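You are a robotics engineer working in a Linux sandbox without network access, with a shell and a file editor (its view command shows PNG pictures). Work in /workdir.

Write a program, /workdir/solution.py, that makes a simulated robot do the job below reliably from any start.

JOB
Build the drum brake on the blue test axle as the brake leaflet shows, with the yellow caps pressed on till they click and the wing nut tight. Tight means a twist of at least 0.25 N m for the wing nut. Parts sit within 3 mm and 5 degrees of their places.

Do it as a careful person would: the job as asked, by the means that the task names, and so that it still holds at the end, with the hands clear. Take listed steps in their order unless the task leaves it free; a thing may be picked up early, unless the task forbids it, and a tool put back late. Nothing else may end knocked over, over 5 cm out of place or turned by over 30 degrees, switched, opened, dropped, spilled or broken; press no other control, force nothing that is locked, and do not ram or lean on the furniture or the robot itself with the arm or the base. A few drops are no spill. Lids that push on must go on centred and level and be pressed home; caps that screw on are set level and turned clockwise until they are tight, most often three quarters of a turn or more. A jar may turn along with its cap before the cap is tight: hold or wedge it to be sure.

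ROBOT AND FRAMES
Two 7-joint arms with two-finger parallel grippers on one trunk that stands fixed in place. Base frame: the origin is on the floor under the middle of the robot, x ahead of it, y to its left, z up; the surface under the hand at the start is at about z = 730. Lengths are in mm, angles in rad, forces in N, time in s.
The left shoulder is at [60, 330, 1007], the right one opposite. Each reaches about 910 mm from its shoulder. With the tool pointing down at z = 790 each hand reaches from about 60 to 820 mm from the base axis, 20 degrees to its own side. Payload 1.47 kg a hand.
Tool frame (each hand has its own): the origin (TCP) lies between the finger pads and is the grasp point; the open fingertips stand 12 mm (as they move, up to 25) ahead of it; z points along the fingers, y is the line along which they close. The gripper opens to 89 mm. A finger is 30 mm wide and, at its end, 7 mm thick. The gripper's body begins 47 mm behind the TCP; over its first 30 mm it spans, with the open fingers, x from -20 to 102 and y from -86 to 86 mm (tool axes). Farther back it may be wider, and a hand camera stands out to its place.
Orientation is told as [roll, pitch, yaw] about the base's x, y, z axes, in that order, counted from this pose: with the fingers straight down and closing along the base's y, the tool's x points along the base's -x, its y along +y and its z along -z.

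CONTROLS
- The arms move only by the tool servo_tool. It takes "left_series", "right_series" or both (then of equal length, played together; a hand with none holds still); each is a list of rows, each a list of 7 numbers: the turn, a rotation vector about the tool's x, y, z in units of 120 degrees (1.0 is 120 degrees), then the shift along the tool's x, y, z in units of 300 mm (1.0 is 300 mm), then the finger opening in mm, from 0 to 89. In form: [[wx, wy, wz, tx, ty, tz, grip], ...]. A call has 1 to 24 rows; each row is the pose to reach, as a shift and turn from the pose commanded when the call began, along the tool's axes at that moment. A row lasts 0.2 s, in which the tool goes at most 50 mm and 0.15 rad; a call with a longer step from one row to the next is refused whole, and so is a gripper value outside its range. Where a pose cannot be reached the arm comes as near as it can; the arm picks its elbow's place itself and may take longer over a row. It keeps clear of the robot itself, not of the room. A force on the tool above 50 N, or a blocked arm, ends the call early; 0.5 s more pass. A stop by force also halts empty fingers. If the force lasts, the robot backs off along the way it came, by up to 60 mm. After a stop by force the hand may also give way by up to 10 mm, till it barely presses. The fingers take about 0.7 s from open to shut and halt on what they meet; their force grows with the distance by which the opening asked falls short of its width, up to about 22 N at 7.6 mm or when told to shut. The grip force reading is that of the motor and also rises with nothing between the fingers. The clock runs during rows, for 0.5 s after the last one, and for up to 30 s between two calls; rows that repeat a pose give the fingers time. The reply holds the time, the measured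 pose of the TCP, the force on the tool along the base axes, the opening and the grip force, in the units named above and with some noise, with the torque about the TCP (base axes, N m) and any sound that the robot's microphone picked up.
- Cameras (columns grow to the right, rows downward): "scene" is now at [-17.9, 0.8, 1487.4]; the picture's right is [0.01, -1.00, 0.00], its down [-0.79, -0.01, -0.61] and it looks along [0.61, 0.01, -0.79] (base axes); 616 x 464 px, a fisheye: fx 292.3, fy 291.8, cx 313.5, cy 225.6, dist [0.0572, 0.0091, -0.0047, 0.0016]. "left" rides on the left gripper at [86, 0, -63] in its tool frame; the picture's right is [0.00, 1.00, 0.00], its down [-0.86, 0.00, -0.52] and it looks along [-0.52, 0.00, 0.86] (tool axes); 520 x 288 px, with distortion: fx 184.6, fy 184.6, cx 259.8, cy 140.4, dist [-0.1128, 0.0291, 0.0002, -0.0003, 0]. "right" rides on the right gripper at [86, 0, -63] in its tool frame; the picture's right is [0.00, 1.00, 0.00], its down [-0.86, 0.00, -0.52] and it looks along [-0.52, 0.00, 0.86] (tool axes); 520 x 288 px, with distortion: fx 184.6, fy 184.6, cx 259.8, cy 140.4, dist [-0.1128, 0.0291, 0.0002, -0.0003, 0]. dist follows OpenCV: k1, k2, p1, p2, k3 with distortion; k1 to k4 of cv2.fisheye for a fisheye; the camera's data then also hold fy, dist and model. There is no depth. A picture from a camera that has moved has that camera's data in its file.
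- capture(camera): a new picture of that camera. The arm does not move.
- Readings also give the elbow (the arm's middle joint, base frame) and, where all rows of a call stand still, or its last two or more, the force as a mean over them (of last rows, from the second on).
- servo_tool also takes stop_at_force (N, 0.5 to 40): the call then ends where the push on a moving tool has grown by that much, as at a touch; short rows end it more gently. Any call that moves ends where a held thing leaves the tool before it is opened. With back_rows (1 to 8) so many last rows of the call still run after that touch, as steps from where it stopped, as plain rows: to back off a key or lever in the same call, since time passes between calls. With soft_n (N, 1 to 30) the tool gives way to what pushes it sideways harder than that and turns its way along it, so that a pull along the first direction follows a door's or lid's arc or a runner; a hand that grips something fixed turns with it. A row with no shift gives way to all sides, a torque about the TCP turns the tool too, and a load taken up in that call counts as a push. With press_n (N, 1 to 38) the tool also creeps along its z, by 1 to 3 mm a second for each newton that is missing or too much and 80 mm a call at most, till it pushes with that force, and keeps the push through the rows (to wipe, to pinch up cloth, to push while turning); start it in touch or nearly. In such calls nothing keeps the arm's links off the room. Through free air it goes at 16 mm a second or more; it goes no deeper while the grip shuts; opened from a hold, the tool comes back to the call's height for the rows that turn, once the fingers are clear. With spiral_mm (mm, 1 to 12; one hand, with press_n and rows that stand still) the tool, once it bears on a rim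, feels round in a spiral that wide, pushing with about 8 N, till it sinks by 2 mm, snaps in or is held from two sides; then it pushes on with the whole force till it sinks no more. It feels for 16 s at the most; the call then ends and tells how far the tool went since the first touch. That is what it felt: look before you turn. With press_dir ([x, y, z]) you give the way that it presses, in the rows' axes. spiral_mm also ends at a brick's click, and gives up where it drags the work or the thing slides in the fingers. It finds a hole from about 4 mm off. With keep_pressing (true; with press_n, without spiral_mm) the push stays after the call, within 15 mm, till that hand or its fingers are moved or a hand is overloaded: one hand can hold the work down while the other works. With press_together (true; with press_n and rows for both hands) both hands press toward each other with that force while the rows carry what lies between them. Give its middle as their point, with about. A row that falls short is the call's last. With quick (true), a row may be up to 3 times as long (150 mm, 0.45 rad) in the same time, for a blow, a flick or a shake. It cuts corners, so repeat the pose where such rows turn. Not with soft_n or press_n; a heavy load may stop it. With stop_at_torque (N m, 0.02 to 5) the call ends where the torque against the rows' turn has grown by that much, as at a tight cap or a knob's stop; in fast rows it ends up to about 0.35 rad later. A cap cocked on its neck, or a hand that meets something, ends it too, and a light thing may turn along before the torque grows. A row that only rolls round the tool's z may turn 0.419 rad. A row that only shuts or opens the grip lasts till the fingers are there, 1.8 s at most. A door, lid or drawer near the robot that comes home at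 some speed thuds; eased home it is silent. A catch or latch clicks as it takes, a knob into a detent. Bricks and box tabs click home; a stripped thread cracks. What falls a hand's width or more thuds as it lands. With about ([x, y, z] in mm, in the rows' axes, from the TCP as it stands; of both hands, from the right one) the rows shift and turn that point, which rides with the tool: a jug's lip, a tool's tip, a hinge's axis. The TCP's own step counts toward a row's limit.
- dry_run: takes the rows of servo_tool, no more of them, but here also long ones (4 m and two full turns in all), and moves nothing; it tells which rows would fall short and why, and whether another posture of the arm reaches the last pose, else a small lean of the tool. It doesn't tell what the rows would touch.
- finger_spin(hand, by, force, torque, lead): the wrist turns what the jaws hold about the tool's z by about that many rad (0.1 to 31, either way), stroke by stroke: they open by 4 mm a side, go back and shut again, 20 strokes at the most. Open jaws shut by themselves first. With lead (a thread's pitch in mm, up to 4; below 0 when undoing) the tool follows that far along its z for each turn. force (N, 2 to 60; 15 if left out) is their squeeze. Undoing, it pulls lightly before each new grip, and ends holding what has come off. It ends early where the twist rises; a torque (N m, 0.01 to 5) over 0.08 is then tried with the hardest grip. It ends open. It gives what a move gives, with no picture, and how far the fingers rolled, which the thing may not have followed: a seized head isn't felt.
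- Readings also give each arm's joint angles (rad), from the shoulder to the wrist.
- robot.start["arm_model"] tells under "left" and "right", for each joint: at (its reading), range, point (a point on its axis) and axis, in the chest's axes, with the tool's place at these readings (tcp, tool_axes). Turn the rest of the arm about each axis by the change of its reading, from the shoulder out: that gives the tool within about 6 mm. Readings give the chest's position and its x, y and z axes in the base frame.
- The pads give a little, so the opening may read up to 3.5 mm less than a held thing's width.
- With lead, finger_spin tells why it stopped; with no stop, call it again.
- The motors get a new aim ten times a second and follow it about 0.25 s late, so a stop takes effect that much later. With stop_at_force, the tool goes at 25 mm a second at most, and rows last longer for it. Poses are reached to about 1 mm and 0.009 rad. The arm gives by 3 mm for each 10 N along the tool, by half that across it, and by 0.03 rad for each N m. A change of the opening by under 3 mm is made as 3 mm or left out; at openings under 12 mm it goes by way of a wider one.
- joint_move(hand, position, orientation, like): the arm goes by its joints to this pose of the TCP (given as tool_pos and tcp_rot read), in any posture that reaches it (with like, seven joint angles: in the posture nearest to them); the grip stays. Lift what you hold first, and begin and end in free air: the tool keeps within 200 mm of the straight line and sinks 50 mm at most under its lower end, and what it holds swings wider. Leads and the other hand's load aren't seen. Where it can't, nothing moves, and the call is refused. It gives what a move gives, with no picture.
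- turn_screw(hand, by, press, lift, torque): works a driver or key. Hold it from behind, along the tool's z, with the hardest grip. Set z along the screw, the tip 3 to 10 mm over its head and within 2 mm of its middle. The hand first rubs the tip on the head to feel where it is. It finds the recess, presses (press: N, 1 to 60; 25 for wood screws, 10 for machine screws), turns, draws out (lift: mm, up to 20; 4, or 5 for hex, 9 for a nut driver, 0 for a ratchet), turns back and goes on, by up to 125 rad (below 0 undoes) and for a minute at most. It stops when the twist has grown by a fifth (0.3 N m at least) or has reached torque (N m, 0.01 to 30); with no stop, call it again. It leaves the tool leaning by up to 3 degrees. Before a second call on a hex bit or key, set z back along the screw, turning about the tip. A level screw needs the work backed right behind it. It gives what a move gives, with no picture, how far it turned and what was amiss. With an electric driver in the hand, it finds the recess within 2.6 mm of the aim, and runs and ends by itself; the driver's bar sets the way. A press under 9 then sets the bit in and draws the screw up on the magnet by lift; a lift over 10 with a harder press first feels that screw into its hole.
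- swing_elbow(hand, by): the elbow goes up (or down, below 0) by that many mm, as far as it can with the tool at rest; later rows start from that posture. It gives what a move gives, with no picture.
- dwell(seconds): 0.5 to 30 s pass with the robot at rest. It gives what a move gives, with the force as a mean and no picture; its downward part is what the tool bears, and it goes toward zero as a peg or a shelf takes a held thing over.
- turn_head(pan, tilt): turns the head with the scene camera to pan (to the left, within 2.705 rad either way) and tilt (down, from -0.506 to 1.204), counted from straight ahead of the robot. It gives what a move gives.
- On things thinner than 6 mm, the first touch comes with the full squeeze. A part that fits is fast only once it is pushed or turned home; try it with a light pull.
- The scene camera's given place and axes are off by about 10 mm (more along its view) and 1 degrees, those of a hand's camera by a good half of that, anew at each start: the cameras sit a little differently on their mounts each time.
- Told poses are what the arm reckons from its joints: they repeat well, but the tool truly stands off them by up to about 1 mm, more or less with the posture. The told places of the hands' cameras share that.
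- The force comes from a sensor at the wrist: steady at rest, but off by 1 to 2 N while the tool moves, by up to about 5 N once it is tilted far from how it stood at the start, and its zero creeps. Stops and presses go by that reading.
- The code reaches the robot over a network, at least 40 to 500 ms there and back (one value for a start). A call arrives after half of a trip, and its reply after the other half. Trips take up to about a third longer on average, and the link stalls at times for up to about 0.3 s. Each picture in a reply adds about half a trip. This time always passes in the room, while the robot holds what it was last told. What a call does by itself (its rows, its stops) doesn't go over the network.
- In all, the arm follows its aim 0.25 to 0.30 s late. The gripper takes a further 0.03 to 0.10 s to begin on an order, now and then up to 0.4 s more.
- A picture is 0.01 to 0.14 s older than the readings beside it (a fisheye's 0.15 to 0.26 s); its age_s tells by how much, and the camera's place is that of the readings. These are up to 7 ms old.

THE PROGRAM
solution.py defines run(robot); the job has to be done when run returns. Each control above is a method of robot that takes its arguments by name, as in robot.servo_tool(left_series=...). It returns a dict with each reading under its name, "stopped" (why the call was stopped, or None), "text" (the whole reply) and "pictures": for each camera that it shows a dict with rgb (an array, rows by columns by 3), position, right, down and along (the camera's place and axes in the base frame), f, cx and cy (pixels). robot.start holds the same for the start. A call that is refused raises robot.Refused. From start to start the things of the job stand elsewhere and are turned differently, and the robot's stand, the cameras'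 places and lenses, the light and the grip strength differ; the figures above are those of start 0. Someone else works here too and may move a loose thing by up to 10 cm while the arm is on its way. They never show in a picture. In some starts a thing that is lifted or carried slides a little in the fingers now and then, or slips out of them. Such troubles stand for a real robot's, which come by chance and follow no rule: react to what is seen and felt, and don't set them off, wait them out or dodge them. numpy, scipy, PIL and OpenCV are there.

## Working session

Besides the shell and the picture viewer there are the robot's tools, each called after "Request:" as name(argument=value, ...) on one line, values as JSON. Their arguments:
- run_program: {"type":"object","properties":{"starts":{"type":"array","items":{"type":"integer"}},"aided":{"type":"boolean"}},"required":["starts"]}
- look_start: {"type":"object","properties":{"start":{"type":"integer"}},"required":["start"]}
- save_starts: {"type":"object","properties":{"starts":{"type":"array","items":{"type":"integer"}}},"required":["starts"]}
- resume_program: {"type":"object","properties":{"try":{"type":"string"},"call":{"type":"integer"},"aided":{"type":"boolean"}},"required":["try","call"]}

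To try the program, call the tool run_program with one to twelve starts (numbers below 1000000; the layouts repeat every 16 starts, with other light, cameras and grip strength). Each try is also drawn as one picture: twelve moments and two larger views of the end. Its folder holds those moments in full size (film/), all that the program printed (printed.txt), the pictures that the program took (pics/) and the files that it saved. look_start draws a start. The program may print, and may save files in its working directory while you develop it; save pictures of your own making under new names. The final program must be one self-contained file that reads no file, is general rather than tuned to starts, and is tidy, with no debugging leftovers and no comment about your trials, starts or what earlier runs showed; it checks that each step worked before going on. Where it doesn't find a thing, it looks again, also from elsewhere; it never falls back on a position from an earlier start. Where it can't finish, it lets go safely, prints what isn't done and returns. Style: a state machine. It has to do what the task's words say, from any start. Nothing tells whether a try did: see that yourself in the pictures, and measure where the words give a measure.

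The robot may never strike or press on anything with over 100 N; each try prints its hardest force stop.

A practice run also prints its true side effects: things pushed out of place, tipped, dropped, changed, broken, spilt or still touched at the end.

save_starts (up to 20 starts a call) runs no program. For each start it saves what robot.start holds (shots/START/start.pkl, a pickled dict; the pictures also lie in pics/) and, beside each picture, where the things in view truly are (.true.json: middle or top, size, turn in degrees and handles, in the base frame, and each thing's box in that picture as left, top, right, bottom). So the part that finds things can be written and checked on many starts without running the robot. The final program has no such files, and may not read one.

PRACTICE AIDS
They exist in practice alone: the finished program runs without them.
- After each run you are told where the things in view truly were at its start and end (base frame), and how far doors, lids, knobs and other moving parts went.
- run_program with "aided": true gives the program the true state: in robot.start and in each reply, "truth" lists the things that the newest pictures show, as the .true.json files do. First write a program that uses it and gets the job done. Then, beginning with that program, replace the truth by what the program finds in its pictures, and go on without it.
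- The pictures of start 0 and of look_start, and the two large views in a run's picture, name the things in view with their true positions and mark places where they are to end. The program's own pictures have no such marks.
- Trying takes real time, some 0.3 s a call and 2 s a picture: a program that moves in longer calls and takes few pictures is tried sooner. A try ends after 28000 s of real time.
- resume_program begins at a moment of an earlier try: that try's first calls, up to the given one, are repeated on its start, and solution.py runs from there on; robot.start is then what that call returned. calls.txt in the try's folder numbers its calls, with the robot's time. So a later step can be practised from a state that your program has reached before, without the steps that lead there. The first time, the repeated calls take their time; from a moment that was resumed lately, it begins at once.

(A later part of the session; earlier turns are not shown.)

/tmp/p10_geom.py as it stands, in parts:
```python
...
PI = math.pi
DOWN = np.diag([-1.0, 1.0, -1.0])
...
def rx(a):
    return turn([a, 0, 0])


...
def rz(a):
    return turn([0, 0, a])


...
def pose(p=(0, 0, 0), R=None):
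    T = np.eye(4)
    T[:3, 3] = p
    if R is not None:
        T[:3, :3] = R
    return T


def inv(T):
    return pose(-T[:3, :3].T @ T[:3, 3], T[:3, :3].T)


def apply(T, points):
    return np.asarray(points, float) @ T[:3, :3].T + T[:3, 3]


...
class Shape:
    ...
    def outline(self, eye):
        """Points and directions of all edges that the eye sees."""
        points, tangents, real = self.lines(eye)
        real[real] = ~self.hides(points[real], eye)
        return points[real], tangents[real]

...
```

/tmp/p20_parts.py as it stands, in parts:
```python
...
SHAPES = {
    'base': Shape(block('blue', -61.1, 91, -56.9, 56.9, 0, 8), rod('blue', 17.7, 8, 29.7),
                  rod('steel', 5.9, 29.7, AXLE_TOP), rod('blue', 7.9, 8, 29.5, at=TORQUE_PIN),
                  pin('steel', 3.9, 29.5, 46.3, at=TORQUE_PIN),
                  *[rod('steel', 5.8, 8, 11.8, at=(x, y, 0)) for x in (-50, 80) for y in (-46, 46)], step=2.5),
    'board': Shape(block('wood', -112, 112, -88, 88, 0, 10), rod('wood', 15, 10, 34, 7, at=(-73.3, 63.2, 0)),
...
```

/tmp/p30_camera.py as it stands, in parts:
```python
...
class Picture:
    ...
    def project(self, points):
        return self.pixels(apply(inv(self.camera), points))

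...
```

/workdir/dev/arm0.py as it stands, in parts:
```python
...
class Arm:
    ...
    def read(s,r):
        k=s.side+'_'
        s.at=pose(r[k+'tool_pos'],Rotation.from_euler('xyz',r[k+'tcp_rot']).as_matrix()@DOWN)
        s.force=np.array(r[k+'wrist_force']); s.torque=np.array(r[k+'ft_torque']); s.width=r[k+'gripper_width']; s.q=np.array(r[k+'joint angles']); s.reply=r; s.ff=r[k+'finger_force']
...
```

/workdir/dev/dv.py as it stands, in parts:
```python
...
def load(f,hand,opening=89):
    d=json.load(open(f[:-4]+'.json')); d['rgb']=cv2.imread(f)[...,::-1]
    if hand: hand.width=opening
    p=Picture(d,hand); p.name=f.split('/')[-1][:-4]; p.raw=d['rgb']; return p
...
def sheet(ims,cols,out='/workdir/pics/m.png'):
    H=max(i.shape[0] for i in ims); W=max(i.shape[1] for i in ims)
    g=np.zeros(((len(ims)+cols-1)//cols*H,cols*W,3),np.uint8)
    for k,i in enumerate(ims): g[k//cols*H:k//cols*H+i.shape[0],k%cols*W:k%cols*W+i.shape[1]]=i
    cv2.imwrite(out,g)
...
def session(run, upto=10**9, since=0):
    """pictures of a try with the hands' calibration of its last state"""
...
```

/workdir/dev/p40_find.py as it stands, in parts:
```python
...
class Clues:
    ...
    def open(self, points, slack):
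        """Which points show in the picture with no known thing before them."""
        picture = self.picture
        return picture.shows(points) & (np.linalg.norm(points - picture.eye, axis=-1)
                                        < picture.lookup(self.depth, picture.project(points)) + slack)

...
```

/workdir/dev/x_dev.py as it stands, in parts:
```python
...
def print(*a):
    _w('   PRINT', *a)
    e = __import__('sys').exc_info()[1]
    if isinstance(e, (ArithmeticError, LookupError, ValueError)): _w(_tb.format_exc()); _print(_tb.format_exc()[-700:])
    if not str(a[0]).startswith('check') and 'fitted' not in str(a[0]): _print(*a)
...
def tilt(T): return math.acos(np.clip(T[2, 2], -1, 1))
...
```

```bash
cd /workdir/dev; sed -n '/^DECIDE .*sleeve/,$p' /workdir/runs/043_start423/trace.txt | grep "plan\|near sleeve\|^[A-Z]\|PRINT\|stopped" | grep -v "^CHOOSE\|^EXTRACT" | cut -c1-165 | head -150
```

```text
DECIDE #902 t1436 cpu176 sleeve 
     plan right cost 0.01 w 21.8 open 35.8 31.8 fall 0.0 tool [ 0.  0. 37.][   0.    0. -150.] goal None
MEASURE_SEAT #902 t1436 cpu181 sleeve 
PICK #912 t1452 cpu182 sleeve [ 0.83  0.45 -0.21]
INSERT #930 t1475 cpu182 sleeve 
     #932 {} 19 [ -0.3   0.  155.6] F [ 0.2  0.2 -0.2] M [-40.  20. -10.] w 0.0 stopped in row 18 (right hand): the held  
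LOSE #932 t1480 cpu182 sleeve 
   PRINT the sleeve slipped out
SEARCH #933 t1481 cpu182 sleeve 
AUDIT #957 t1518 cpu192 sleeve 
INSPECT #957 t1518 cpu192 sleeve 
     near sleeve score 683 match 0.77 moved 1.6 [506.2 -27.6 776.4][-31.7  44.9   2.2]
DECIDE #966 t1540 cpu194 sleeve 
MAKE_ROOM #966 t1540 cpu279 sleeve 
INSPECT #966 t1540 cpu279 sleeve 
     near sleeve score 547 match 0.69 moved 2.7 [506.2 -27.8 776.4][-31.   45.8   4. ]
DECIDE #975 t1583 cpu281 sleeve 
MAKE_ROOM #975 t1583 cpu365 sleeve 
TAKE_BACK #975 t1583 cpu365  
   PRINT taking back: cap
INSPECT #975 t1583 cpu365 cap 
DECIDE #984 t1626 cpu366 cap 
     plan right cost 0.97 w 14.6 open 23.6 24.6 fall 0.0 tool [ 0.   0.  27.6][  0.   0. -75.] goal [613.9  52.3 730. ][-0.   0.  -1.8]
PICK #984 t1626 cpu371 cap [ 0.91  0.26 -0.24]
SET_DOWN #1002 t1655 cpu372 cap 
     #1008 {'stop_at_force': 3.5} 8 [-51.7 104.   32. ] F [0.2 0.3 0.8] M [-40. -10.   0.] w 14.8 stopped in row 6 (right hand): the force  
INSPECT #1012 t1668 cpu372 sleeve 
     near sleeve score 554 match 0.73 moved 2.5 [507.3 -28.5 775.6][-33.2  45.    3.8]
DECIDE #1021 t1683 cpu373 sleeve 
MAKE_ROOM #1021 t1683 cpu437 sleeve 
INSPECT #1021 t1683 cpu437 sleeve 
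     near sleeve score 610 match 0.73 moved 2.7 [506.8 -28.5 776.1][-33.6  46.4   2.5]
DECIDE #1036 t1740 cpu438 sleeve 
MAKE_ROOM #1036 t1740 cpu502 sleeve 
TAKE_BACK #1036 t1740 cpu502  
   PRINT taking back: cap
INSPECT #1036 t1740 cpu502 cap 
DECIDE #1045 t1783 cpu503 cap 
     plan right cost 0.98 w 14.6 open 23.6 24.6 fall 0.0 tool [ 0.   0.  27.6][  0.   0. -90.] goal [613.9 -51.7 730. ][ -0.    0.  -90.6]
PICK #1045 t1783 cpu509 cap [-0.08  0.73  0.83]
SET_DOWN #1065 t1817 cpu509 cap 
     #1071 {'stop_at_force': 3.5} 8 [ 51.3 106.2  30.5] F [0.1 0.1 0.3] M [-10.  20. -20.] w 14.8 stopped in row 6 (right hand): the force  
INSPECT #1075 t1830 cpu509 sleeve 
     near sleeve score 569 match 0.73 moved 2.7 [507.3 -28.6 775.8][-32.2  45.2   4.2]
DECIDE #1085 t1848 cpu511 sleeve 
MAKE_ROOM #1085 t1848 cpu578 sleeve 
INSPECT #1085 t1848 cpu578 sleeve 
     near sleeve score 656 match 0.75 moved 2.4 [507.  -28.5 776. ][-32.7  46.4   3. ]
DECIDE #1094 t1891 cpu580 sleeve 
MAKE_ROOM #1094 t1891 cpu643 sleeve 
TAKE_BACK #1094 t1891 cpu643  
   PRINT taking back: link
INSPECT #1094 t1891 cpu643 link 
DECIDE #1103 t1935 cpu645 link 
     plan right cost 2.25 w 43 open 57 53 fall 0.2 tool [ 0.  0. 24.][ 0.  0. 90.] goal [529.9 124.3 730. ][ 0.   0.  88.1]
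PICK #1103 t1935 cpu651 link [0.17 0.6  0.5 ]
SET_DOWN #1121 t1966 cpu651 link 
     #1127 {'stop_at_force': 3.5} 8 [-124.7   19.3   23.8] F [ 0.  -0.1  0.5] M [ 10. -20.   0.] w 42.9 stopped in row 7 (right hand): the force  
INSPECT #1131 t1981 cpu651 sleeve 
     near sleeve score 581 match 0.75 moved 2.7 [522.9 -12.6 792.5][-147.2   45.4   88.4]
DECIDE #1141 t1999 cpu653 sleeve 
MAKE_ROOM #1141 t1999 cpu717 sleeve 
INSPECT #1141 t1999 cpu717 sleeve 
     near sleeve score 599 match 0.71 moved 2.6 [523.1 -12.4 792.3][-145.7   45.6   88.8]
DECIDE #1151 t2045 cpu718 sleeve 
MAKE_ROOM #1151 t2045 cpu778 sleeve 
TAKE_BACK #1151 t2045 cpu778  
   PRINT taking back: spring
INSPECT #1151 t2045 cpu778 spring 
DECIDE #1160 t2088 cpu781 spring 
MAKE_ROOM #1160 t2088 cpu790 spring 
INSPECT #1160 t2088 cpu790 spring 
DECIDE #1169 t2114 cpu793 spring 
MAKE_ROOM #1169 t2114 cpu803 spring 
TAKE_BACK #1169 t2114 cpu803  
   PRINT taking back: spring
INSPECT #1169 t2114 cpu803 spring 
DECIDE #1178 t2140 cpu805 spring 
MAKE_ROOM #1178 t2140 cpu812 spring 
INSPECT #1178 t2140 cpu812 spring 
DECIDE #1187 t2162 cpu815 spring 
MAKE_ROOM #1187 t2162 cpu825 spring 
TAKE_BACK #1187 t2162 cpu825  
   PRINT taking back: trailing shoe
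INSPECT #1187 t2162 cpu825 trailing shoe 
DECIDE #1196 t2187 cpu826 trailing shoe 
     plan right cost 2.98 w 9.7 open 18.7 19.7 fall 0.0 tool [-50.1   3.2  40.5][  0.  -22.5 -90. ] goal [441.6 127.7 739.7][ 11.5   0.  -60.3]
PICK #1196 t2187 cpu841 trailing shoe [ 1.15  0.15 -0.45]
SET_DOWN #1214 t2228 cpu842 trailing shoe 
     #1220 {'stop_at_force': 3.5} 8 [-168.3  -98.    51.2] F [-0.5  0.2  1.6] M [-70.  30. -30.] w 8.4 stopped in row 5 (right hand): the force  
INSPECT #1224 t2242 cpu842 sleeve 
     near sleeve score 331 match 0.46 moved 30.6 [526.4 -13.7 774.3][ -1.6 -16.6  10.9]
SEARCH #1233 t2257 cpu845 sleeve 
INSPECT #1257 t2299 cpu857 nut 
     near sleeve score 237 match 0.42 moved 15.2 [524.5 -15.5 778.1][  0.6 -15.1 -15. ]
DECIDE #1266 t2322 cpu860 nut 
MAKE_ROOM #1266 t2322 cpu870 nut 
INSPECT #1266 t2322 cpu870 nut 
     near sleeve score 126 match 0.40 moved 13.5 [523.4 -14.7 771.8][  0.8 -13.    0.3]
DECIDE #1275 t2349 cpu874 nut 
MAKE_ROOM #1275 t2349 cpu888 nut 
INSPECT #1275 t2349 cpu888 nut 
     near sleeve score 245 match 0.40 moved 27.3 [531.7 -12.9 786.2][152.5  59.5 -17.5]
DECIDE #1284 t2383 cpu892 nut 
MAKE_ROOM #1284 t2383 cpu896 nut 
INSPECT #1284 t2383 cpu896 spring 
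DECIDE #1293 t2404 cpu899 spring 
MAKE_ROOM #1293 t2404 cpu914 spring 
INSPECT #1293 t2404 cpu914 spring 
DECIDE #1302 t2435 cpu917 spring 
MAKE_ROOM #1302 t2435 cpu931 spring 
INSPECT #1302 t2435 cpu931 nut 
     near sleeve score 681 match 0.79 moved 22.8 [505.9 -26.7 775.7][-33.   13.3 -23. ]
SEARCH #1311 t2467 cpu933 nut 
INSPECT #1323 t2487 cpu935 sleeve 
     near sleeve score 583 match 0.76 moved 0.8 [506.  -27.1 775.1][-33.   12.5 -22.4]
DECIDE #1334 t2507 cpu936 sleeve 
     plan right cost 5.27 w 21.8 open 25.8 31.8 fall 0.0 tool [  0.  -20.6  32.1][  0.  45. -90.] goal [397.  -54.3 732.2][-11.5   0.  -20. ]
PICK #1334 t2507 cpu969 sleeve [0.04 0.41 0.58]
SET_DOWN #1361 t2577 cpu969 sleeve 
     #1367 {'stop_at_force': 3.5} 8 [  66.8 -117.7   37.6] F [-0.1 -0.3  0.9] M [  0. -30. -20.] w 22.0 stopped in row 7 (right hand): the force  
INSPECT #1371 t2594 cpu969 spring 
DECIDE #1380 t2610 cpu971 spring 
MAKE_ROOM #1380 t2610 cpu978 spring 
INSPECT #1380 t2610 cpu978 spring 
DECIDE #1389 t2632 cpu980 spring 
MAKE_ROOM #1389 t2632 cpu988 spring 
INSPECT #1389 t2632 cpu988 spring 
DECIDE #1398 t2654 cpu990 spring 
     plan right cost 2.44 w 9.4 open 15.4 19.4 fall 0.0 tool [18.   0.  21.3][  0.   0. 180.] goal [373.9  32.3 734.6][ 0.  0. 65.]
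PICK #1398 t2654 cpu991 spring [0.08 0.41 0.23]
     #1410 {} 8 [-23.1  -7.3 114.9] F [ 3.2 -1.4 -1. ] M [ 120. -100.   20.] w 40.7 stopped in row 3 (right hand): the force  
   PRINT pick: stopped in row 3 (right hand): the force on the tool passed its limit at 50 N (the readings are from after the stop); the commanded pose is now the me
RECOVER #1410 t2668 cpu992 spring [0.62 0.45 0.06]
     #1412 {} 3 [-24.9 -10.5 123.7] F [1.2 1.2 2.1] M [ -10. -120.   20.] w 48.3 stopped in row 3 (right hand): the force  
   PRINT recover: stopped in row 3 (right hand): the force on the tool passed its limit at 50 N (the readings are from after the stop); the commanded pose is now the
RECOVER #1412 t2671 cpu992 spring [0.62 0.43 0.07]
INSPECT #1416 t2679 cpu992 spring 
DECIDE #1425 t2694 cpu993 spring 
     plan left cost 2.69 w 9.4 open 15.4 19.4 fall 0.0 tool [18.   0.  21.3][  0.   0. 180.] goal [373.9  32.3 734.6][ 0.   0.  65.6]
PICK #1425 t2694 cpu994 spring [0.46 0.2  0.05]
     #1441 {} 8 [-25.6 -12.1 113.1] F [ 0.3  1.  -0.2] M [-150.   30.  -20.] w 53.2 stopped in row 3 (left hand): the force   
   PRINT pick: stopped in row 3 (left hand): the force on the tool passed its limit at 50 N (the readings are from after the stop); the commanded pose is now the mea
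RECOVER #1441 t2718 cpu995 spring [0.27 0.38 0.36]
INSPECT #1446 t2728 cpu995 spring 
DECIDE #1455 t2742 cpu996 spring 
     plan left cost 2.99 w 9.4 open 15.4 19.4 fall 0.0 tool [18.   0.  21.3][  0.   0. 180.] goal [373.9  32.3 734.6][ 0.   0.  65.2]
PICK #1455 t2742 cpu998 spring [ 0.75  0.3  -0.13]
SET_DOWN #1475 t2773 cpu998 spring 
     #1481 {'stop_at_force': 3.5} 8 [ -47.5 -129.4   25.8] F [ 0.1 -0.1  0.7] M [20. 20. 10.] w 9.9 stopped in row 7 (left hand): the force   
```

```bash
cd /workdir/dev; grep "plan\|near \|^[A-Z]\|PRINT" /workdir/runs/043_start416/trace.txt | grep -v "^CHOOSE\|^EXTRACT\|^MEASURE\|^PICK\|^SET_DOWN\|^CHECK\|^DECIDE\|^INSERT" | awk '/^INSPECT/{n=$2; p=$5; if($6!="")p=p" "$6; first=1; next} /near/{if(first){print n, $0}; first=0; next} {print}' | sed 's/  */ /g; s/score [0-9-]* //; s/open [0-9.]* [0-9.]* //' | cut -c1-120 | sed -n '1,175p'
```

```text
FIND_BASE #0 t0 cpu0 
SURVEY #6 t8 cpu0 
#106 near plate match 0.68 moved 1.4 [355.4 270.6 730. ][-0. -0. 96.8]
 plan left cost 0.58 w 27.6 fall 1.6 tool [ 0. 0. 31.9][ 0. 0. 112.5] goal None
#159 near plate match 0.67 moved 1.5 [460.2 49.2 760.9][ 0. 0. -90.1]
 PRINT plate fitted
#168 near cam match 0.54 moved 0.9 [374.8 115.6 731. ][ 0. 0. 75.5]
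 plan left cost 0.04 w 7.6 fall 0.0 tool [ 0. 0. 54.9][ 0. 0. 90.] goal None
LOSE #207 t274 cpu95 cam 
 PRINT the cam slipped out
SEARCH #208 t275 cpu95 cam 
AUDIT #220 t290 cpu97 cam 
#220 near cam match 0.46 moved 5.5 [367.6 101.8 743.7][138.1 75.2 76.8]
MAKE_ROOM #229 t304 cpu101 cam 
#229 near cam match 0.48 moved 0.8 [367.8 102. 743.5][144.2 76.9 82.4]
MAKE_ROOM #238 t320 cpu105 cam 
TAKE_BACK #238 t320 cpu105 
 PRINT taking back: plate
#238 near plate match 0.68 moved 0.7 [460.3 49.2 760.6][ 0. 0. -90.]
 plan left cost 1.85 w 27.6 fall 0.0 tool [ 0. 0. 33.9][ 0. 0. -67.5] goal [382.2 235. 730. ][ -0. 0. -60.]
#275 near cam match 0.52 moved 2.2 [368.3 101.7 743.8][157.1 76. 94. ]
 plan left cost 10.46 w 19.4 fall 0.0 tool [-20.4 0. 20.5][180. 67.5 0. ] goal [322.4 80.5 746.8][-180. 72.5 116.1]
AUDIT #313 t421 cpu115 cam 
#313 near plate match 0.67 moved 0.8 [382.6 234.5 730.3][ -0. 0. -60.]
 plan left cost 0.27 w 27.6 fall 1.6 tool [ 0. 0. 31.9][ 0. 0. -157.5] goal None
#373 near plate match 0.66 moved 1.0 [460.3 49.5 760.4][ 0. 0. -89.9]
 PRINT plate fitted
#382 near cam match 0.61 moved 1.8 [322.1 80.5 746.8][-175.5 71.8 121.1]
 plan left cost 6.35 w 19.4 fall 0.0 tool [-24.6 0. 27.3][ 0. 67.5 180. ] goal [407.6 173.7 730. ][-0. 0. 24.9]
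#417 near cam match 0.61 moved 2.7 [407.9 173.4 730.3][-0. 0. 25.]
 plan left cost 0.17 w 7.6 fall 0.0 tool [ 0. 0. 54.9][ 0. 0. 90.] goal None
#473 near cam match 0.66 moved 3.0 [416.2 48.1 743.6][ 2.6 0.6 89.5]
 PRINT cam fitted
#482 near leading shoe match 0.73 moved 0.6 [344. -52.6 729.9][ 0. -0. -179.6]
 plan left cost 0.60 w 9.7 fall 0.3 tool [50.1 0. 39.9][ 0. 0. -90.] goal None
LOSE #529 t703 cpu144 leading shoe 
 PRINT the leading shoe slipped out
SEARCH #530 t704 cpu144 leading shoe 
AUDIT #554 t738 cpu246 leading shoe 
#566 near leading shoe match 0.60 moved 1.9 [465.2 -33.2 739.6][-176. -78.2 89.3]
 plan left cost 5.76 w 21.7 fall 0.0 tool [69.2 12.8 10.8][-90. 0. -56.3] goal [430.6 209.5 735.4][ 14.7 -31.4 -162.7]
#605 near leading shoe match 0.72 moved 36.8 [437.6 210.8 730.3][ -0. -0. -160.]
 plan left cost 0.63 w 9.7 fall 0.3 tool [50.1 0. 39.9][ 0. 0. -90.] goal None
#658 near leading shoe match 0.71 moved 1.2 [459.6 48.1 765. ][ -0. -0. -89.5]
 PRINT leading shoe fitted
AUDIT #667 t942 cpu286 leading shoe 
#679 near trailing shoe match 0.80 moved 0.6 [ 362.5 -178.7 730.5][-0. 0. -5.]
 plan right cost 0.66 w 9.7 fall 0.3 tool [-50.1 0. 39.9][ 0. 0. -90.] goal None
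#743 near trailing shoe match 0.73 moved 1.3 [459.9 48.7 765.2][ -0. -0. -89.3]
 PRINT trailing shoe fitted
CLOSE_SHOES #754 t1067 cpu302 trailing shoe 
#762 near spring match 0.74 moved 1.4 [528. 169.8 735.5][ 0. 0. 45.]
 plan left cost 1.71 w 79 fall 10.5 tool [ 0. 0. 12.3][ 0. 0. 90.] goal None
DROP_ON #802 t1131 cpu308 spring 
 PRINT drop_on: the spring has shifted in the fingers
RECOVER #803 t1131 cpu309 spring [0.36 0.14 0.29]
LOSE #806 t1134 cpu309 spring 
 PRINT the spring slipped out
SEARCH #807 t1136 cpu309 spring 
AUDIT #819 t1150 cpu311 spring 
#831 near spring match 0.60 moved 1.5 [436. 190.3 734.7][ 0. 0. 26.5]
 plan left cost 1.93 w 79 fall 10.5 tool [ 0. 0. 12.3][ 0. 0. -90.] goal None
DROP_ON #875 t1231 cpu330 spring 
#885 near spring match 0.33 moved 1.2 [438.6 47.9 779.6][ -0. 0. -90.1]
SEARCH #894 t1254 cpu332 spring 
#912 near spring match 0.63 moved 1.5 [448.6 49. 779.8][-69.2 0.3 93.1]
MAKE_ROOM #921 t1294 cpu342 spring 
#921 near spring match 0.66 moved 0.7 [448.5 48.9 779. ][-69.3 0.2 92.5]
MAKE_ROOM #936 t1322 cpu348 spring 
TAKE_BACK #936 t1322 cpu348 
 PRINT taking back: trailing shoe
#936 near trailing shoe match 0.72 moved 1.2 [460.7 48.1 765.4][ 0. 0. -88.8]
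 plan left cost 3.22 w 9.7 fall 0.0 tool [-50.1 7.8 39.4][ 0. -33.7 -90. ] goal [433.7 180.6 739.7][ 11.5 0. -88.8]
#975 near spring match 0.66 moved 9.6 [447. 44.8 780.6][-65.4 -1.3 -93.7]
MAKE_ROOM #984 t1407 cpu375 spring 
#984 near spring match 0.63 moved 1.3 [447.2 44.5 781. ][-69. -0.2 -93.7]
MAKE_ROOM #993 t1426 cpu382 spring 
TAKE_BACK #993 t1426 cpu382 
 PRINT taking back: leading shoe
#993 near leading shoe match 0.73 moved 2.2 [459.9 48.2 765. ][ -0. -0. -88.6]
 plan left cost 3.62 w 9.7 fall 0.0 tool [50.1 7.8 39.4][ 0. -33.7 -90. ] goal [356.9 -84.3 730. ][ -0. 0. -118.6]
#1037 near spring match 0.71 moved 31.6 [438.3 44.7 769.4][ 45.3 -0.8 -68.5]
 plan left cost 7.25 w 79 fall 0.1 tool [ 0. 14.9 7.1][ 0. 22.5 90. ] goal [327.6 101.7 734.7][ 33.5 0. -68.4]
AUDIT #1074 t1555 cpu401 spring 
#1086 near leading shoe match 0.74 moved 4.7 [360.6 -85.8 730.6][ -0. -0. -122.2]
 plan right cost 0.51 w 9.7 fall 0.3 tool [50.1 0. 39.9][ 0. 0. -90.] goal None
#1148 near leading shoe match 0.79 moved 1.2 [460.1 49. 765.6][ -0. -0. -90.3]
 PRINT leading shoe fitted
#1157 near trailing shoe match 0.78 moved 19.1 [437.9 174.1 730.3][ -0. 0. -85.1]
 plan left cost 0.46 w 9.7 fall 0.3 tool [-50.1 0. 39.9][ 0. 0. -90.] goal None
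#1215 near trailing shoe match 0.74 moved 1.1 [461.3 48.8 765.1][ -0. 0. -90.3]
 PRINT trailing shoe fitted
CLOSE_SHOES #1224 t1764 cpu437 trailing shoe 
#1231 near spring match 0.63 moved 1.6 [327.6 100.8 734.7][ 39.6 -0.4 -68.9]
 plan left cost 3.54 w 79 fall 1.2 tool [ 0. 0.9 16.5][ 0. 45. 90.] goal [339.6 153.7 734.6][ -0. 0. -38.8]
#1276 near spring match 0.74 moved 1.5 [340.7 153.8 735.5][ 0. -0. 140.7]
 plan left cost 1.67 w 79 fall 10.5 tool [ 0. 0. 12.3][ 0. 0. 90.] goal None
DROP_ON #1321 t1888 cpu447 spring 
#1333 near spring match 0.73 moved 1.2 [439.3 49.4 780. ][ 0. -0. 89.1]
 PRINT spring fitted
#1342 near spring match 0.72 moved 1.0 [ 451.3 -276.5 745.9][ -0. -0. -153.6]
 plan right cost 1.64 w 79 fall 10.5 tool [ 0. 0. 12.3][ 0. 0. -90.] goal None
DROP_ON #1384 t1970 cpu457 spring 
#1394 near spring match 0.67 moved 13.4 [472.5 50. 780.2][40.4 -0.2 88. ]
MAKE_ROOM #1405 t2000 cpu469 spring 
#1405 near spring match 0.65 moved 0.9 [472.7 49.8 781. ][43.1 -0.6 88.4]
MAKE_ROOM #1414 t2025 cpu480 spring 
TAKE_BACK #1414 t2025 cpu480 
 PRINT taking back: spring
#1414 near spring match 0.57 moved 1.2 [439.4 49. 780.9][ -0. 0. -90.8]
MAKE_ROOM #1423 t2047 cpu493 spring 
#1423 near spring match 0.72 moved 0.9 [439.3 49.4 780.1][ -0. -0. -90.5]
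MAKE_ROOM #1438 t2082 cpu506 spring 
TAKE_BACK #1438 t2082 cpu506 
 PRINT taking back: trailing shoe
#1438 near trailing shoe match 0.78 moved 1.1 [461.5 48.6 765.4][ -0. 0. -90.]
 plan left cost 3.85 w 9.7 fall 0.0 tool [-50.1 -1.4 42.4][ 0. -22.5 -90. ] goal [445.5 184.1 730. ][ -0. 0. -60.]
#1476 near spring match 0.59 moved 21.5 [480.1 47.4 780.2][-34.7 20.9 93.2]
MAKE_ROOM #1485 t2173 cpu542 spring 
#1485 near spring match 0.58 moved 1.0 [480.3 47.4 781.1][-42.2 20.6 92.7]
MAKE_ROOM #1500 t2211 cpu553 spring 
#1500 near spring match 0.60 moved 1.3 [480.3 47.3 781.3][-51.3 19.9 92.6]
MAKE_ROOM #1509 t2233 cpu566 spring 
#1509 near spring match 0.61 moved 0.7 [480.4 47. 781.9][-56.5 19.9 92.4]
MAKE_ROOM #1518 t2256 cpu579 spring 
#1518 near spring match 0.57 moved 1.1 [480.2 46.8 781.2][-62.5 19.8 92.9]
MAKE_ROOM #1527 t2279 cpu586 spring 
#1527 near spring match 0.61 moved 0.8 [480.3 47. 781.9][-65.1 19.5 92.3]
MAKE_ROOM #1536 t2300 cpu594 spring 
#1536 near spring match 0.73 moved 14.8 [436.7 57. 769.1][ -0. 0. -85.3]
MAKE_ROOM #1545 t2320 cpu606 spring 
#1545 near spring match 0.67 moved 0.9 [437. 56.9 770. ][ 0. -0. 94.2]
MAKE_ROOM #1554 t2345 cpu618 spring 
TAKE_BACK #1554 t2345 cpu618 
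 PRINT taking back: leading shoe
#1554 near leading shoe match 0.74 moved 1.9 [461.1 50. 765.7][ -0. -0. -91.4]
 plan left cost 3.88 w 9.7 fall 0.0 tool [50.1 3.2 40.5][ 0. -22.5 -90. ] goal [358.2 -85. 730. ][ -0. 0. -121.4]
#1592 near spring match 0.27 moved 1.5 [480.8 46.6 782.6][-72.3 20.1 92.1]
SEARCH #1601 t2428 cpu636 spring 
#1613 near spring match 0.72 moved 1.6 [436.3 57. 770.3][ 0. -0. 95.1]
MAKE_ROOM #1623 t2461 cpu648 spring 
#1623 near spring match 0.74 moved 0.8 [436.1 57.3 769. ][ 0. -0. 95.3]
MAKE_ROOM #1632 t2481 cpu657 spring 
#1632 near spring match 0.75 moved 1.2 [436.4 57. 770.5][ 0. 0. 95.]
 plan left cost 5.01 w 79 fall 0.7 tool [ 0. -5.5 15.5][ 0. -22.5 -90. ] goal [327.6 101.7 734.6][ 0. 0. 95.]
#1669 near spring match 0.71 moved 1.9 [485.8 66.3 769.9][ 44.6 -0.2 -84.5]
MAKE_ROOM #1678 t2545 cpu669 spring 
#1678 near spring match 0.74 moved 1.2 [485.3 66.5 768.9][ 46.8 -0.2 -84.2]
MAKE_ROOM #1687 t2566 cpu680 spring 
TAKE_BACK #1687 t2566 cpu680 
 PRINT taking back: cam
#1687 near cam match 0.54 moved 1.3 [418.3 49.9 745.8][ 0. 0. 90.3]
 plan left cost 0.71 w 7.6 fall 0.0 tool [ 0. 0. 54.9][ 0. 0. -90.] goal [339.6 -2.3 730. ][ 0. 0. 90.3]
#1736 near spring match 0.69 moved 1.2 [485.1 65.9 770.2][ 46.1 0.1 -84.7]
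MAKE_ROOM #1745 t2652 cpu694 spring 
#1745 near spring match 0.66 moved 0.4 [485. 66. 769.8][ 45.5 0.2 -84.8]
MAKE_ROOM #1754 t2671 cpu703 spring 
TAKE_BACK #1754 t2671 cpu703 
 PRINT taking back: plate
#1754 near plate match 0.68 moved 2.0 [459.3 49.4 760.7][ 0. 0. -90.1]
 plan left cost 2.93 w 27.6 fall 0.0 tool [ 0. 0. 33.9][ 0. 0. -67.5] goal [358.2 335. 730. ][ -0. 0. -60.1]
#1792 near spring match 0.11 moved 0.8 [484.8 66. 770.2][ 46.8 0.8 -85.1]
SEARCH #1801 t2748 cpu714 spring 
SEARCH #1825 t2777 cpu756 spring 
SEARCH #1837 t2821 cpu757 spring 
AUDIT #1919 t2899 cpu766 spring 
#1919 near spring match 0.74 moved 4.2 [371.5 361.8 740.1][ 39.3 -0. -54.6]
 plan left cost 6.08 w 9.4 fall 1.4 tool [-18. 13.7 16.3][-40. 0. 0.] goal [563.6 165.7 734.7][ 33.5 0. -84.6]
#1956 near plate match 0.67 moved 1.2 [358.1 334.7 730.1][ 0. -0. -59.8]
 plan left cost 0.25 w 27.6 fall 1.6 tool [ 0. 0. 31.9][ 0. 0. -157.5] goal None
#2008 near plate match 0.62 moved 0.8 [460.4 49.5 760.2][ -0. -0. -90.1]
 PRINT plate fitted
#2017 near cam match 0.60 moved 1.5 [337.8 -2.6 730.5][ 0. 0. 89.8]
 plan left cost 0.02 w 7.6 fall 0.0 tool [ 0. 0. 54.9][ 0. 0. 90.] goal None
#2067 near cam match 0.64 moved 1.5 [417.6 49.2 744.3][ 1.9 -0.5 89.3]
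```

```bash
cd /workdir/dev; for n in 875 1384; do grep -B22 -A16 "^DROP_ON #$n" /workdir/runs/043_start416/trace.txt | grep -v "pic \|cloud" | cut -c1-160; echo; done; awk '($1>=874 && $1<=884) || ($1>=1383 && $1<=1392) {print $1,$2,$13,$14,$15,$16,$17,$18}' /workdir/runs/043_start416/joints.txt; cat t38.py; cat t15.py
```

```text
     near spring score 2225 match 0.60 moved 1.5 [436.  190.3 734.7][ 0.   0.  26.5]
DECIDE #840 t1189 cpu327 spring 
     plan left cost 1.93 w 79 open 89.0 89.0 fall 10.5 tool [ 0.   0.  12.3][  0.   0. -90.] goal None
MEASURE_SEAT #840 t1189 cpu327 spring 
     swing_elbow 843 left None [0.03, -0.059, 0.607, 2.363, 0.047, 0.826, 0.618] [84.9, 299.0, 1302.1] [395.8, 79.4, 880.8] [0.4, 0.5, 1.6] 
     joint_move 846 left None [0.62, -0.201, 0.019, 2.051, 0.005, 1.29, 0.646] [54.1, 333.0, 1304.9] [396.7, 79.2, 1037.5] [0.2, 0.5, 1.6] 
     posts [array([ 34.37, -22.02]), array([-32.62, -22.1 ])]
     axle [459.9  49.3 729.8][  0.   -0.  -89.7] seat [  0.9 -22.1  50. ][-0.   0.   0.1]
PICK #856 t1207 cpu329 spring [0.57 0.2  0.04]
     held w 79.2 grasp err [-0.18 -0.04 -0.39 -0.   -0.   -0.  ]
EXTRACT #873 t1226 cpu330 spring 
INSERT #873 t1226 cpu330 spring 
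     #875 {} 20 [  1.5 -21.9 136. ] F [0.1 0.5 0. ] M [-80.  10.   0.] w 79.2   
DROP_ON #875 t1231 cpu330 spring 
     skew 1.4
     #877 {} 5 [  1.  -22.4  76.6] F [0.  0.4 0.1] M [-60. -10.   0.] w 79.2   
     #878 {} 2 [  1.  -21.4  77.7] F [-0.2  0.4  0.1] M [-60. -30. -10.] w 79.2   
     #879 {} 2 [  1.2 -21.6  74.2] F [ 0.2 -0.1  0.2] M [20. 20. 10.] w 79.2   
     #880 {} 3 [  1.2 -21.7  74.1] F [ 0.  -0.1  0. ] M [20.  0.  0.] w 88.7   
     #881 {} 1 [  0.9 -21.8  78. ] F [ 0.1  0.  -0.1] M [ 0. 20.  0.] w 88.7   
     #882 {} 1 [  0.3 -22.9  89.9] F [ 0.1 -0.1 -0.2] M [10. 10.  0.] w 88.7   
     #883 {} 2 [  0.8 -14.8  93.5] F [-0.2 -0.1 -0.1] M [ 10. -30. -10.] w 35.5   
     #884 {'stop_at_force': 4} 14 [  1.  -14.9  80.5] F [-0.2  0.1  0.8] M [-10.  10.   0.] w 35.5 stopped in row 14 (left hand): the force  
     #885 {} 5 [  0.9 -14.8 147.2] F [ 0.   0.  -0.2] M [0. 0. 0.] w 35.5   
INSPECT #885 t1244 cpu330 spring 
     near spring score -1152 match 0.33 moved 1.2 [438.6  47.9 779.6][ -0.    0.  -90.1]

INSPECT #1342 t1916 cpu450 spring 
     near spring score 2574 match 0.72 moved 1.0 [ 451.3 -276.5  745.9][  -0.    -0.  -153.6]
DECIDE #1353 t1934 cpu453 spring 
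     plan right cost 1.64 w 79 open 89.0 89.0 fall 10.5 tool [ 0.   0.  12.3][  0.   0. -90.] goal None
MEASURE_SEAT #1353 t1934 cpu453 spring 
     swing_elbow 1356 right None [0.435, 0.38, 0.466, 1.855, -0.204, 0.955, 0.997] [188.1, -245.1, 1262.1] [419.4, 80.6, 878.5] [-0.9, 0.2, 0.5] 
     posts [array([34.65, 22.01]), array([-33.25,  22.73])]
     axle [459.8  49.5 729.9][  0.   -0.  -89.9] seat [ 0.7 22.4 50. ][-0.   0.  -0.6]
PICK #1364 t1946 cpu456 spring [0.38 0.48 0.41]
     held w 79.2 grasp err [-0.12  0.01  0.04  0.   -0.    0.  ]
EXTRACT #1382 t1966 cpu456 spring 
INSERT #1382 t1966 cpu456 spring 
     #1384 {} 17 [  1.1  22.1 136.4] F [ 0.   0.1 -0.4] M [-10.   0.   0.] w 79.2   
DROP_ON #1384 t1970 cpu457 spring 
     skew 2.8
     #1386 {} 5 [ 0.7 22.  77.6] F [ 0.2  0.1 -0.4] M [-10.  20.  10.] w 79.2   
     #1387 {} 2 [ 0.7 22.1 74.2] F [-0.4  0.1 -0.1] M [  0. -60. -10.] w 79.2   
     #1388 {} 2 [ 0.7 22.1 74.4] F [-0.4  0.1 -0.2] M [  0. -50. -10.] w 79.2   
     #1389 {} 3 [ 0.7 22.1 74.4] F [ 0.  -0.1  0.3] M [  0. -10.   0.] w 88.7   
     #1390 {} 1 [ 1.1 22.9 78.5] F [-0.1 -0.2  0.3] M [ 20. -10.  10.] w 88.7   
     #1391 {} 1 [ 1.4 22.6 89.9] F [ 0.  -0.1  0.4] M [-10.   0. -10.] w 88.7   
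     #1392 {} 2 [ 1.2 15.3 92.8] F [ 0.2 -0.1  0.1] M [ 0. 20.  0.] w 35.5   
     #1393 {'stop_at_force': 4} 14 [ 0.9 15.5 80.4] F [-0.2 -0.1  0.7] M [-20.   0.   0.] w 35.5 stopped in row 14 (right hand): the forc  
     #1394 {} 5 [  0.7  15.5 147.7] F [-0.3  0.   0.2] M [-10. -40.  10.] w 35.5   
INSPECT #1394 t1983 cpu457 spring 
     near spring score 1593 match 0.67 moved 13.4 [472.5  50.  780.2][40.4 -0.2 88. ]

875 left 438.0 47.7 865.8 -0.007 0.002 -3.133
877 left 437.5 48.2 806.4 -0.007 0.002 -3.133
878 left 438.5 48.2 807.5 -0.007 0.002 -3.133
879 left 438.3 48.0 804.0 -0.007 0.002 -3.133
880 left 438.2 48.0 803.9 -0.007 0.002 -3.136
881 left 438.1 48.3 807.8 -0.007 0.002 -3.136
882 left 437.0 48.9 819.7 -0.007 0.002 -3.136
883 left 445.1 48.4 823.3 -0.007 0.002 -3.138
884 left 445.0 48.2 810.3 -0.007 0.002 -3.138
1384 right 481.9 48.5 866.3 0.002 0.002 3.135
1386 right 481.8 48.9 807.5 0.002 0.003 3.135
1387 right 481.9 48.9 804.1 0.002 0.003 3.135
1388 right 481.9 48.9 804.3 0.002 0.003 3.135
1389 right 481.9 48.9 804.3 0.002 0.002 3.135
1390 right 482.7 48.5 808.4 0.002 0.002 3.135
1391 right 482.4 48.2 819.8 0.002 0.003 3.133
1392 right 475.1 48.3 822.7 0.002 0.003 3.133
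from dv import *
ims=[]
for run,a,b in (('041_start407',491,514),('039_start340',454,477),('036_start324',587,612)):
    S,H,P,g=session(run,upto=b,since=a); s=[s for s in S if s['call']<=b][-1]; A=s['axle']
    y=22 if '324' in run else -22
    for p in P[-3:]:
        c=p.project(apply(A,np.array([[x,yy,z] for x in(-46,46) for yy in (y-12,y+12) for z in(48,60)],float)))
        lo=np.clip(c.min(0)-6,0,p.size-20).astype(int); hi=np.clip(c.max(0)+6,lo+10,p.size).astype(int); sc=min(520/(hi[0]-lo[0]),330/(hi[1]-lo[1]))
        im=cv2.resize((255*(p.raw[lo[1]:hi[1],lo[0]:hi[0],::-1]/255)**0.8).astype(np.uint8),None,fx=sc,fy=sc,interpolation=cv2.INTER_CUBIC)
        for x in (-34,34):
            u=(p.project(apply(A,[x,y,57.]))-lo+0.5)*sc; cv2.circle(im,(int(u[0]),int(u[1])),2,(0,255,0) if x>0 else (0,0,255),-1)
        cv2.putText(im,run[-3:]+' '+p.name,(4,14),0,0.45,(255,255,255),1); ims.append(im)
sheet(ims,3)
# planning from a stored state: t15.py RUN [state index]
from dv import *
class FakeRobot:
    start={f'{s}_{k}':v for s in('left','right') for k,v in dict(tool_pos=[300,0,1000],tcp_rot=[0,0,0],wrist_force=[0,0,0],ft_torque=[0,0,0],gripper_width=89).items()}|{'left_joint angles':[0]*7,'right_joint angles':[0]*7}
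def job(run,k=-1):
    S=pickle.load(open(glob.glob(f'/workdir/runs/{run}*')[0]+'/states.pkl','rb')); c=S['states'][k]
    j=Job(FakeRobot()); j.axle,j.board=c['axle'],c['board']
    for p,v in zip(j.parts,c['parts']): p.T=v[1]
    j.done=[j.parts[k] for k in c.get('done', [k for k, v in enumerate(c['parts']) if v[2]])]; j.part=None if c['part'] is None else j.parts[c['part']]
    j.ground=Ground.__new__(Ground); j.ground.__dict__.update(S['ground']); return j
def tell(p,part):
    if not p: return 'None'
    return '%s cost %.2f w %.1f open %.1f fall %.1f lean %.0f -> %s'%(p.hand.side,p.cost,p.grasp.width,p.opening,p.fall,np.degrees(lean(part.T@p.grasp.tool)),'seat' if p.goal is None else desc(p.goal)+' tilt %.0f lean %.0f'%(np.degrees(tilt(p.goal)),np.degrees(lean(p.goal@p.grasp.tool))))
if __name__=='__main__':
    j=job(sys.argv[1]); part=j.part
    for it in range(4):
        t=time.time(); pl=Planner(part,[(h,0) for h in j.hands],j.obstacles(part),[]); p=pl.to_seat(j.step,j.seat_of(j.step)) or pl.to_table(j.free_spots(part,part.middle))
        print(desc(part.T),tell(p,part),'%.1fs'%(time.time()-t))
        if not p or p.goal is None: break
        R=part.kind.levelled(p.goal[:3,:3]) if tilt(p.goal)<0.7 else p.goal[:3,:3]; part.T=pose(np.r_[apply(p.goal,part.shape.middle)[:2],TABLE+part.kind.depth(R)]-R@part.shape.middle,R)
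```

```bash
cd /workdir/dev; cat > t39.py <<'E'
from dv import *
ims=[]
for run,n in [('043_start416',k) for k in (803,876,1322,1385)]+[('043_start416',-1),('043_start416',-2),('043_start417',-1),('043_start417',-2)]:
    if n<0:
        import re
        n=int(re.findall(r'DROP_ON #(\d+)',open(f'/workdir/runs/{run}/trace.txt').read())[n])+1
    S,H,P,g=session(run,upto=n,since=n); p=P[0]; side=p.side
    row=[l.split() for l in open(f'/workdir/runs/{run}/joints.txt') if int(l.split()[0])<n and l.split()[1]==side][-1]
    at=pose(np.array(row[12:15],float),Rotation.from_euler('xyz',np.array(row[15:18],float)).as_matrix()@DOWN)
    held=at@pose([0,0,12.3],rz(PI/2)@rx(PI))
    c=p.project(apply(held,SHAPES['spring'].points))
    lo=np.clip(c.min(0)-[8,14],0,p.size-20).astype(int); hi=np.clip(c.max(0)+[8,14],lo+10,p.size).astype(int); sc=750/(hi[0]-lo[0])
    im=cv2.resize((255*(p.raw[lo[1]:hi[1],lo[0]:hi[0],::-1]/255)**0.7).astype(np.uint8),None,fx=sc,fy=sc,interpolation=cv2.INTER_CUBIC)
    for u in (p.project(apply(held,p.outline(SHAPES['spring'],held,())[0]))-lo+0.5)*sc-0.5: cv2.circle(im,(int(u[0]),int(u[1])),1,(0,255,0),-1)
    cv2.putText(im,run[-3:]+' %d'%n,(4,14),0,0.45,(255,255,255),1); ims.append(im)
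sheet(ims,2)
E
timeout 300 python3 t39.py
```

```text
(no output)
```

View /workdir/pics/m.png

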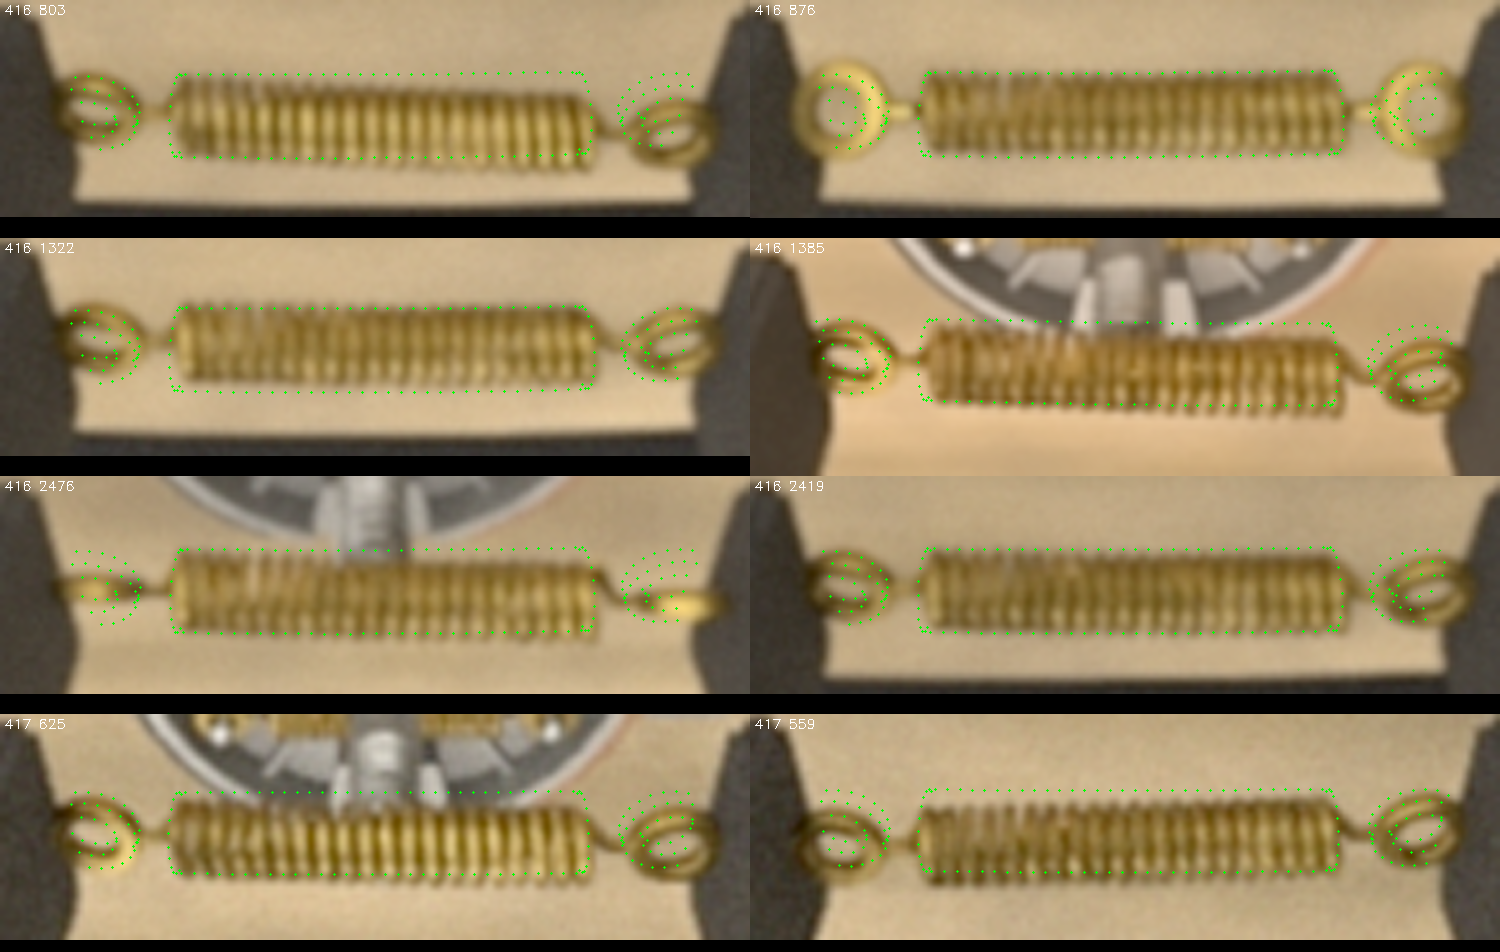

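```bash
cd /workdir/dev; sed -n '/^def fit(/,/^def /p;/^def edge_match/,/^def /p' p30_camera.py p35_base.py p40_find.py | head -90; cat > t40.py <<'E'
from t15 import *
for d in sorted(glob.glob('/workdir/runs/03[4569]_*')+glob.glob('/workdir/runs/04[1-9]_*')):
    try: S=pickle.load(open(d+'/states.pkl','rb'))['states']
    except Exception: continue
    last=None
    for k,s in enumerate(S):
        if s['state']=='make_room':
            n,T=s['parts'][s['part']][:2]; m=apply(inv(s['axle'])@T,SHAPES[n].middle); key=(n,len(s['done']))
            if key!=last: print(d[-12:],k,n,'done',len(s['done']),m.round(),'tilt %.0f'%np.degrees(tilt(T)))
            last=key
E
timeout 300 python3 t40.py
```

```text
def fit(shape, T, pictures, spread, others=(), reaches=(3, 2, 1.5, 1.5), frame=None, calibrate=None):
    """Moves a thing's pose till its edges lie on those of the pictures.

    spread tells how far it may shift along and turn about the axes of frame (by default the room's, at the
    thing's middle).  With calibrate, that hand's camera mount is fitted along with it."""
    frame = pose(apply(T, shape.middle)) if frame is None else frame
    held, change = inv(frame) @ T, np.eye(4)
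    stiffness = 1 / np.r_[spread, MOUNT_SPREAD] ** 2
    free = 12 if calibrate else 6
    for step, reach in enumerate(reaches):
        pivot = frame @ change
        T = pivot @ held
        if step % 2 == 0:
            outlines = [picture.outline(shape, T, others) for picture in pictures]
        normal = np.diag(stiffness)
        pull = -stiffness * np.r_[untwist(change), untwist(calibrate.mount if calibrate else np.eye(4))]
        for picture, (points, tangents) in zip(pictures, outlines):
            if len(points) < 4:
                continue
            pixels, normals, length = picture.across(T, points, tangents)
            offset, weight = picture.nearest_edges(pixels, normals, reach)
            weight *= np.minimum(1, length * shape.step / 2) / (1 + (2.5 * offset / reach) ** 2)
            local = apply(inv(picture.camera) @ T, points)
            gain = np.column_stack([((picture.pixels(local + 0.01 * axis) - pixels) * normals).sum(1) * 100
                                    for axis in np.eye(3)])
            own = gain @ picture.camera[:3, :3].T @ pivot[:3, :3]
            slopes = np.hstack([own, np.cross(apply(held, points), own), -gain, -np.cross(local, gain)])
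            normal += slopes.T @ (slopes * weight[:, None])
            pull += slopes.T @ (weight * offset)
        move = np.linalg.solve(normal[:free, :free], pull[:free])
        change = change @ twist(move[:6])
        if calibrate:
            calibrate.mount = calibrate.mount @ twist(move[6:])
    return frame @ change @ held


# ---------------------------------------------------------------------------
# Finding the blue base, which also serves to calibrate the hands' cameras.
# ---------------------------------------------------------------------------

FOOT = Shape(SHAPES['base'].solids[0], step=4.0)
LEVEL = np.array([1, 1, 0.01, 1e-4, 1e-4, 1])


def blue_patches(picture):
def edge_match(shape, T, pictures, others=(), reach=1.0):
    """The share of a thing's edges that the pictures bear out, and the length of those in view in pixels."""
    met = total = 0.0
    for picture in pictures:
        points, tangents = picture.outline(shape, T, others)
        if len(points):
            pixels, normals, length = picture.across(T, points, tangents)
            offset, weight = picture.nearest_edges(pixels, normals, reach + 0.5)
            met += (weight * length / (1 + (offset / reach) ** 4)).sum() * shape.step
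            total += length.sum() * shape.step
    return met / max(total, 1), total


def calibrate(hand, pictures, near):
034_start298 19 cam done 1 [-97.  26.  10.] tilt 80
035_start314 14 cam done 1 [-96.  27.  10.] tilt 82
036_start324 74 spring done 5 [-0. 16. 50.] tilt 0
036_start324 83 spring done 4 [ -2. -21.  49.] tilt 0
036_start324 98 spring done 3 [ 0. 24. 45.] tilt 13
036_start324 136 spring done 2 [-7. 27. 41.] tilt 50
036_start324 180 spring done 1 [-7. 27. 41.] tilt 76
036_start324 217 spring done 0 [-313.  -87.   10.] tilt 0
039_start340 55 spring done 4 [  1. -20.  55.] tilt 38
039_start340 72 spring done 3 [  1. -16.  51.] tilt 10
041_start407 61 spring done 4 [ -0. -22.  55.] tilt 0
041_start407 76 spring done 3 [ -4. -24.  40.] tilt 0
042_start410 14 cam done 1 [-98.  27.  10.] tilt 79
043_start416 25 cam done 1 [-34. -82.  10.] tilt 101
043_start416 132 spring done 4 [  1. -11.  50.] tilt 69
043_start416 147 spring done 3 [  5. -13.  51.] tilt 65
043_start416 212 spring done 5 [-1. 12. 51.] tilt 40
043_start416 221 spring done 4 [  0. -21.  51.] tilt 0
043_start416 236 spring done 3 [ 2. 20. 51.] tilt 40
043_start416 277 spring done 2 [ -8. -24.  40.] tilt 0
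043_start416 305 spring done 1 [-16.  25.  40.] tilt 46
043_start423 131 sleeve done 9 [20.  4. 52.] tilt 53
043_start423 146 sleeve done 8 [20.  5. 52.] tilt 54
043_start423 161 sleeve done 7 [20.  5. 52.] tilt 53
043_start423 176 sleeve done 6 [21.  5. 52.] tilt 126
043_start423 185 spring done 5 [ 1. 23. 49.] tilt 0
043_start423 194 spring done 4 [  1. -21.  49.] tilt 0
043_start423 212 nut done 3 [20.  1. 55.] tilt 144
043_start423 223 spring done 3 [-10.  27.  43.] tilt 9
043_start423 279 spring done 2 [-14.  22.  40.] tilt 0
043_start423 294 spring done 1 [-13.  23.  40.] tilt 0
```

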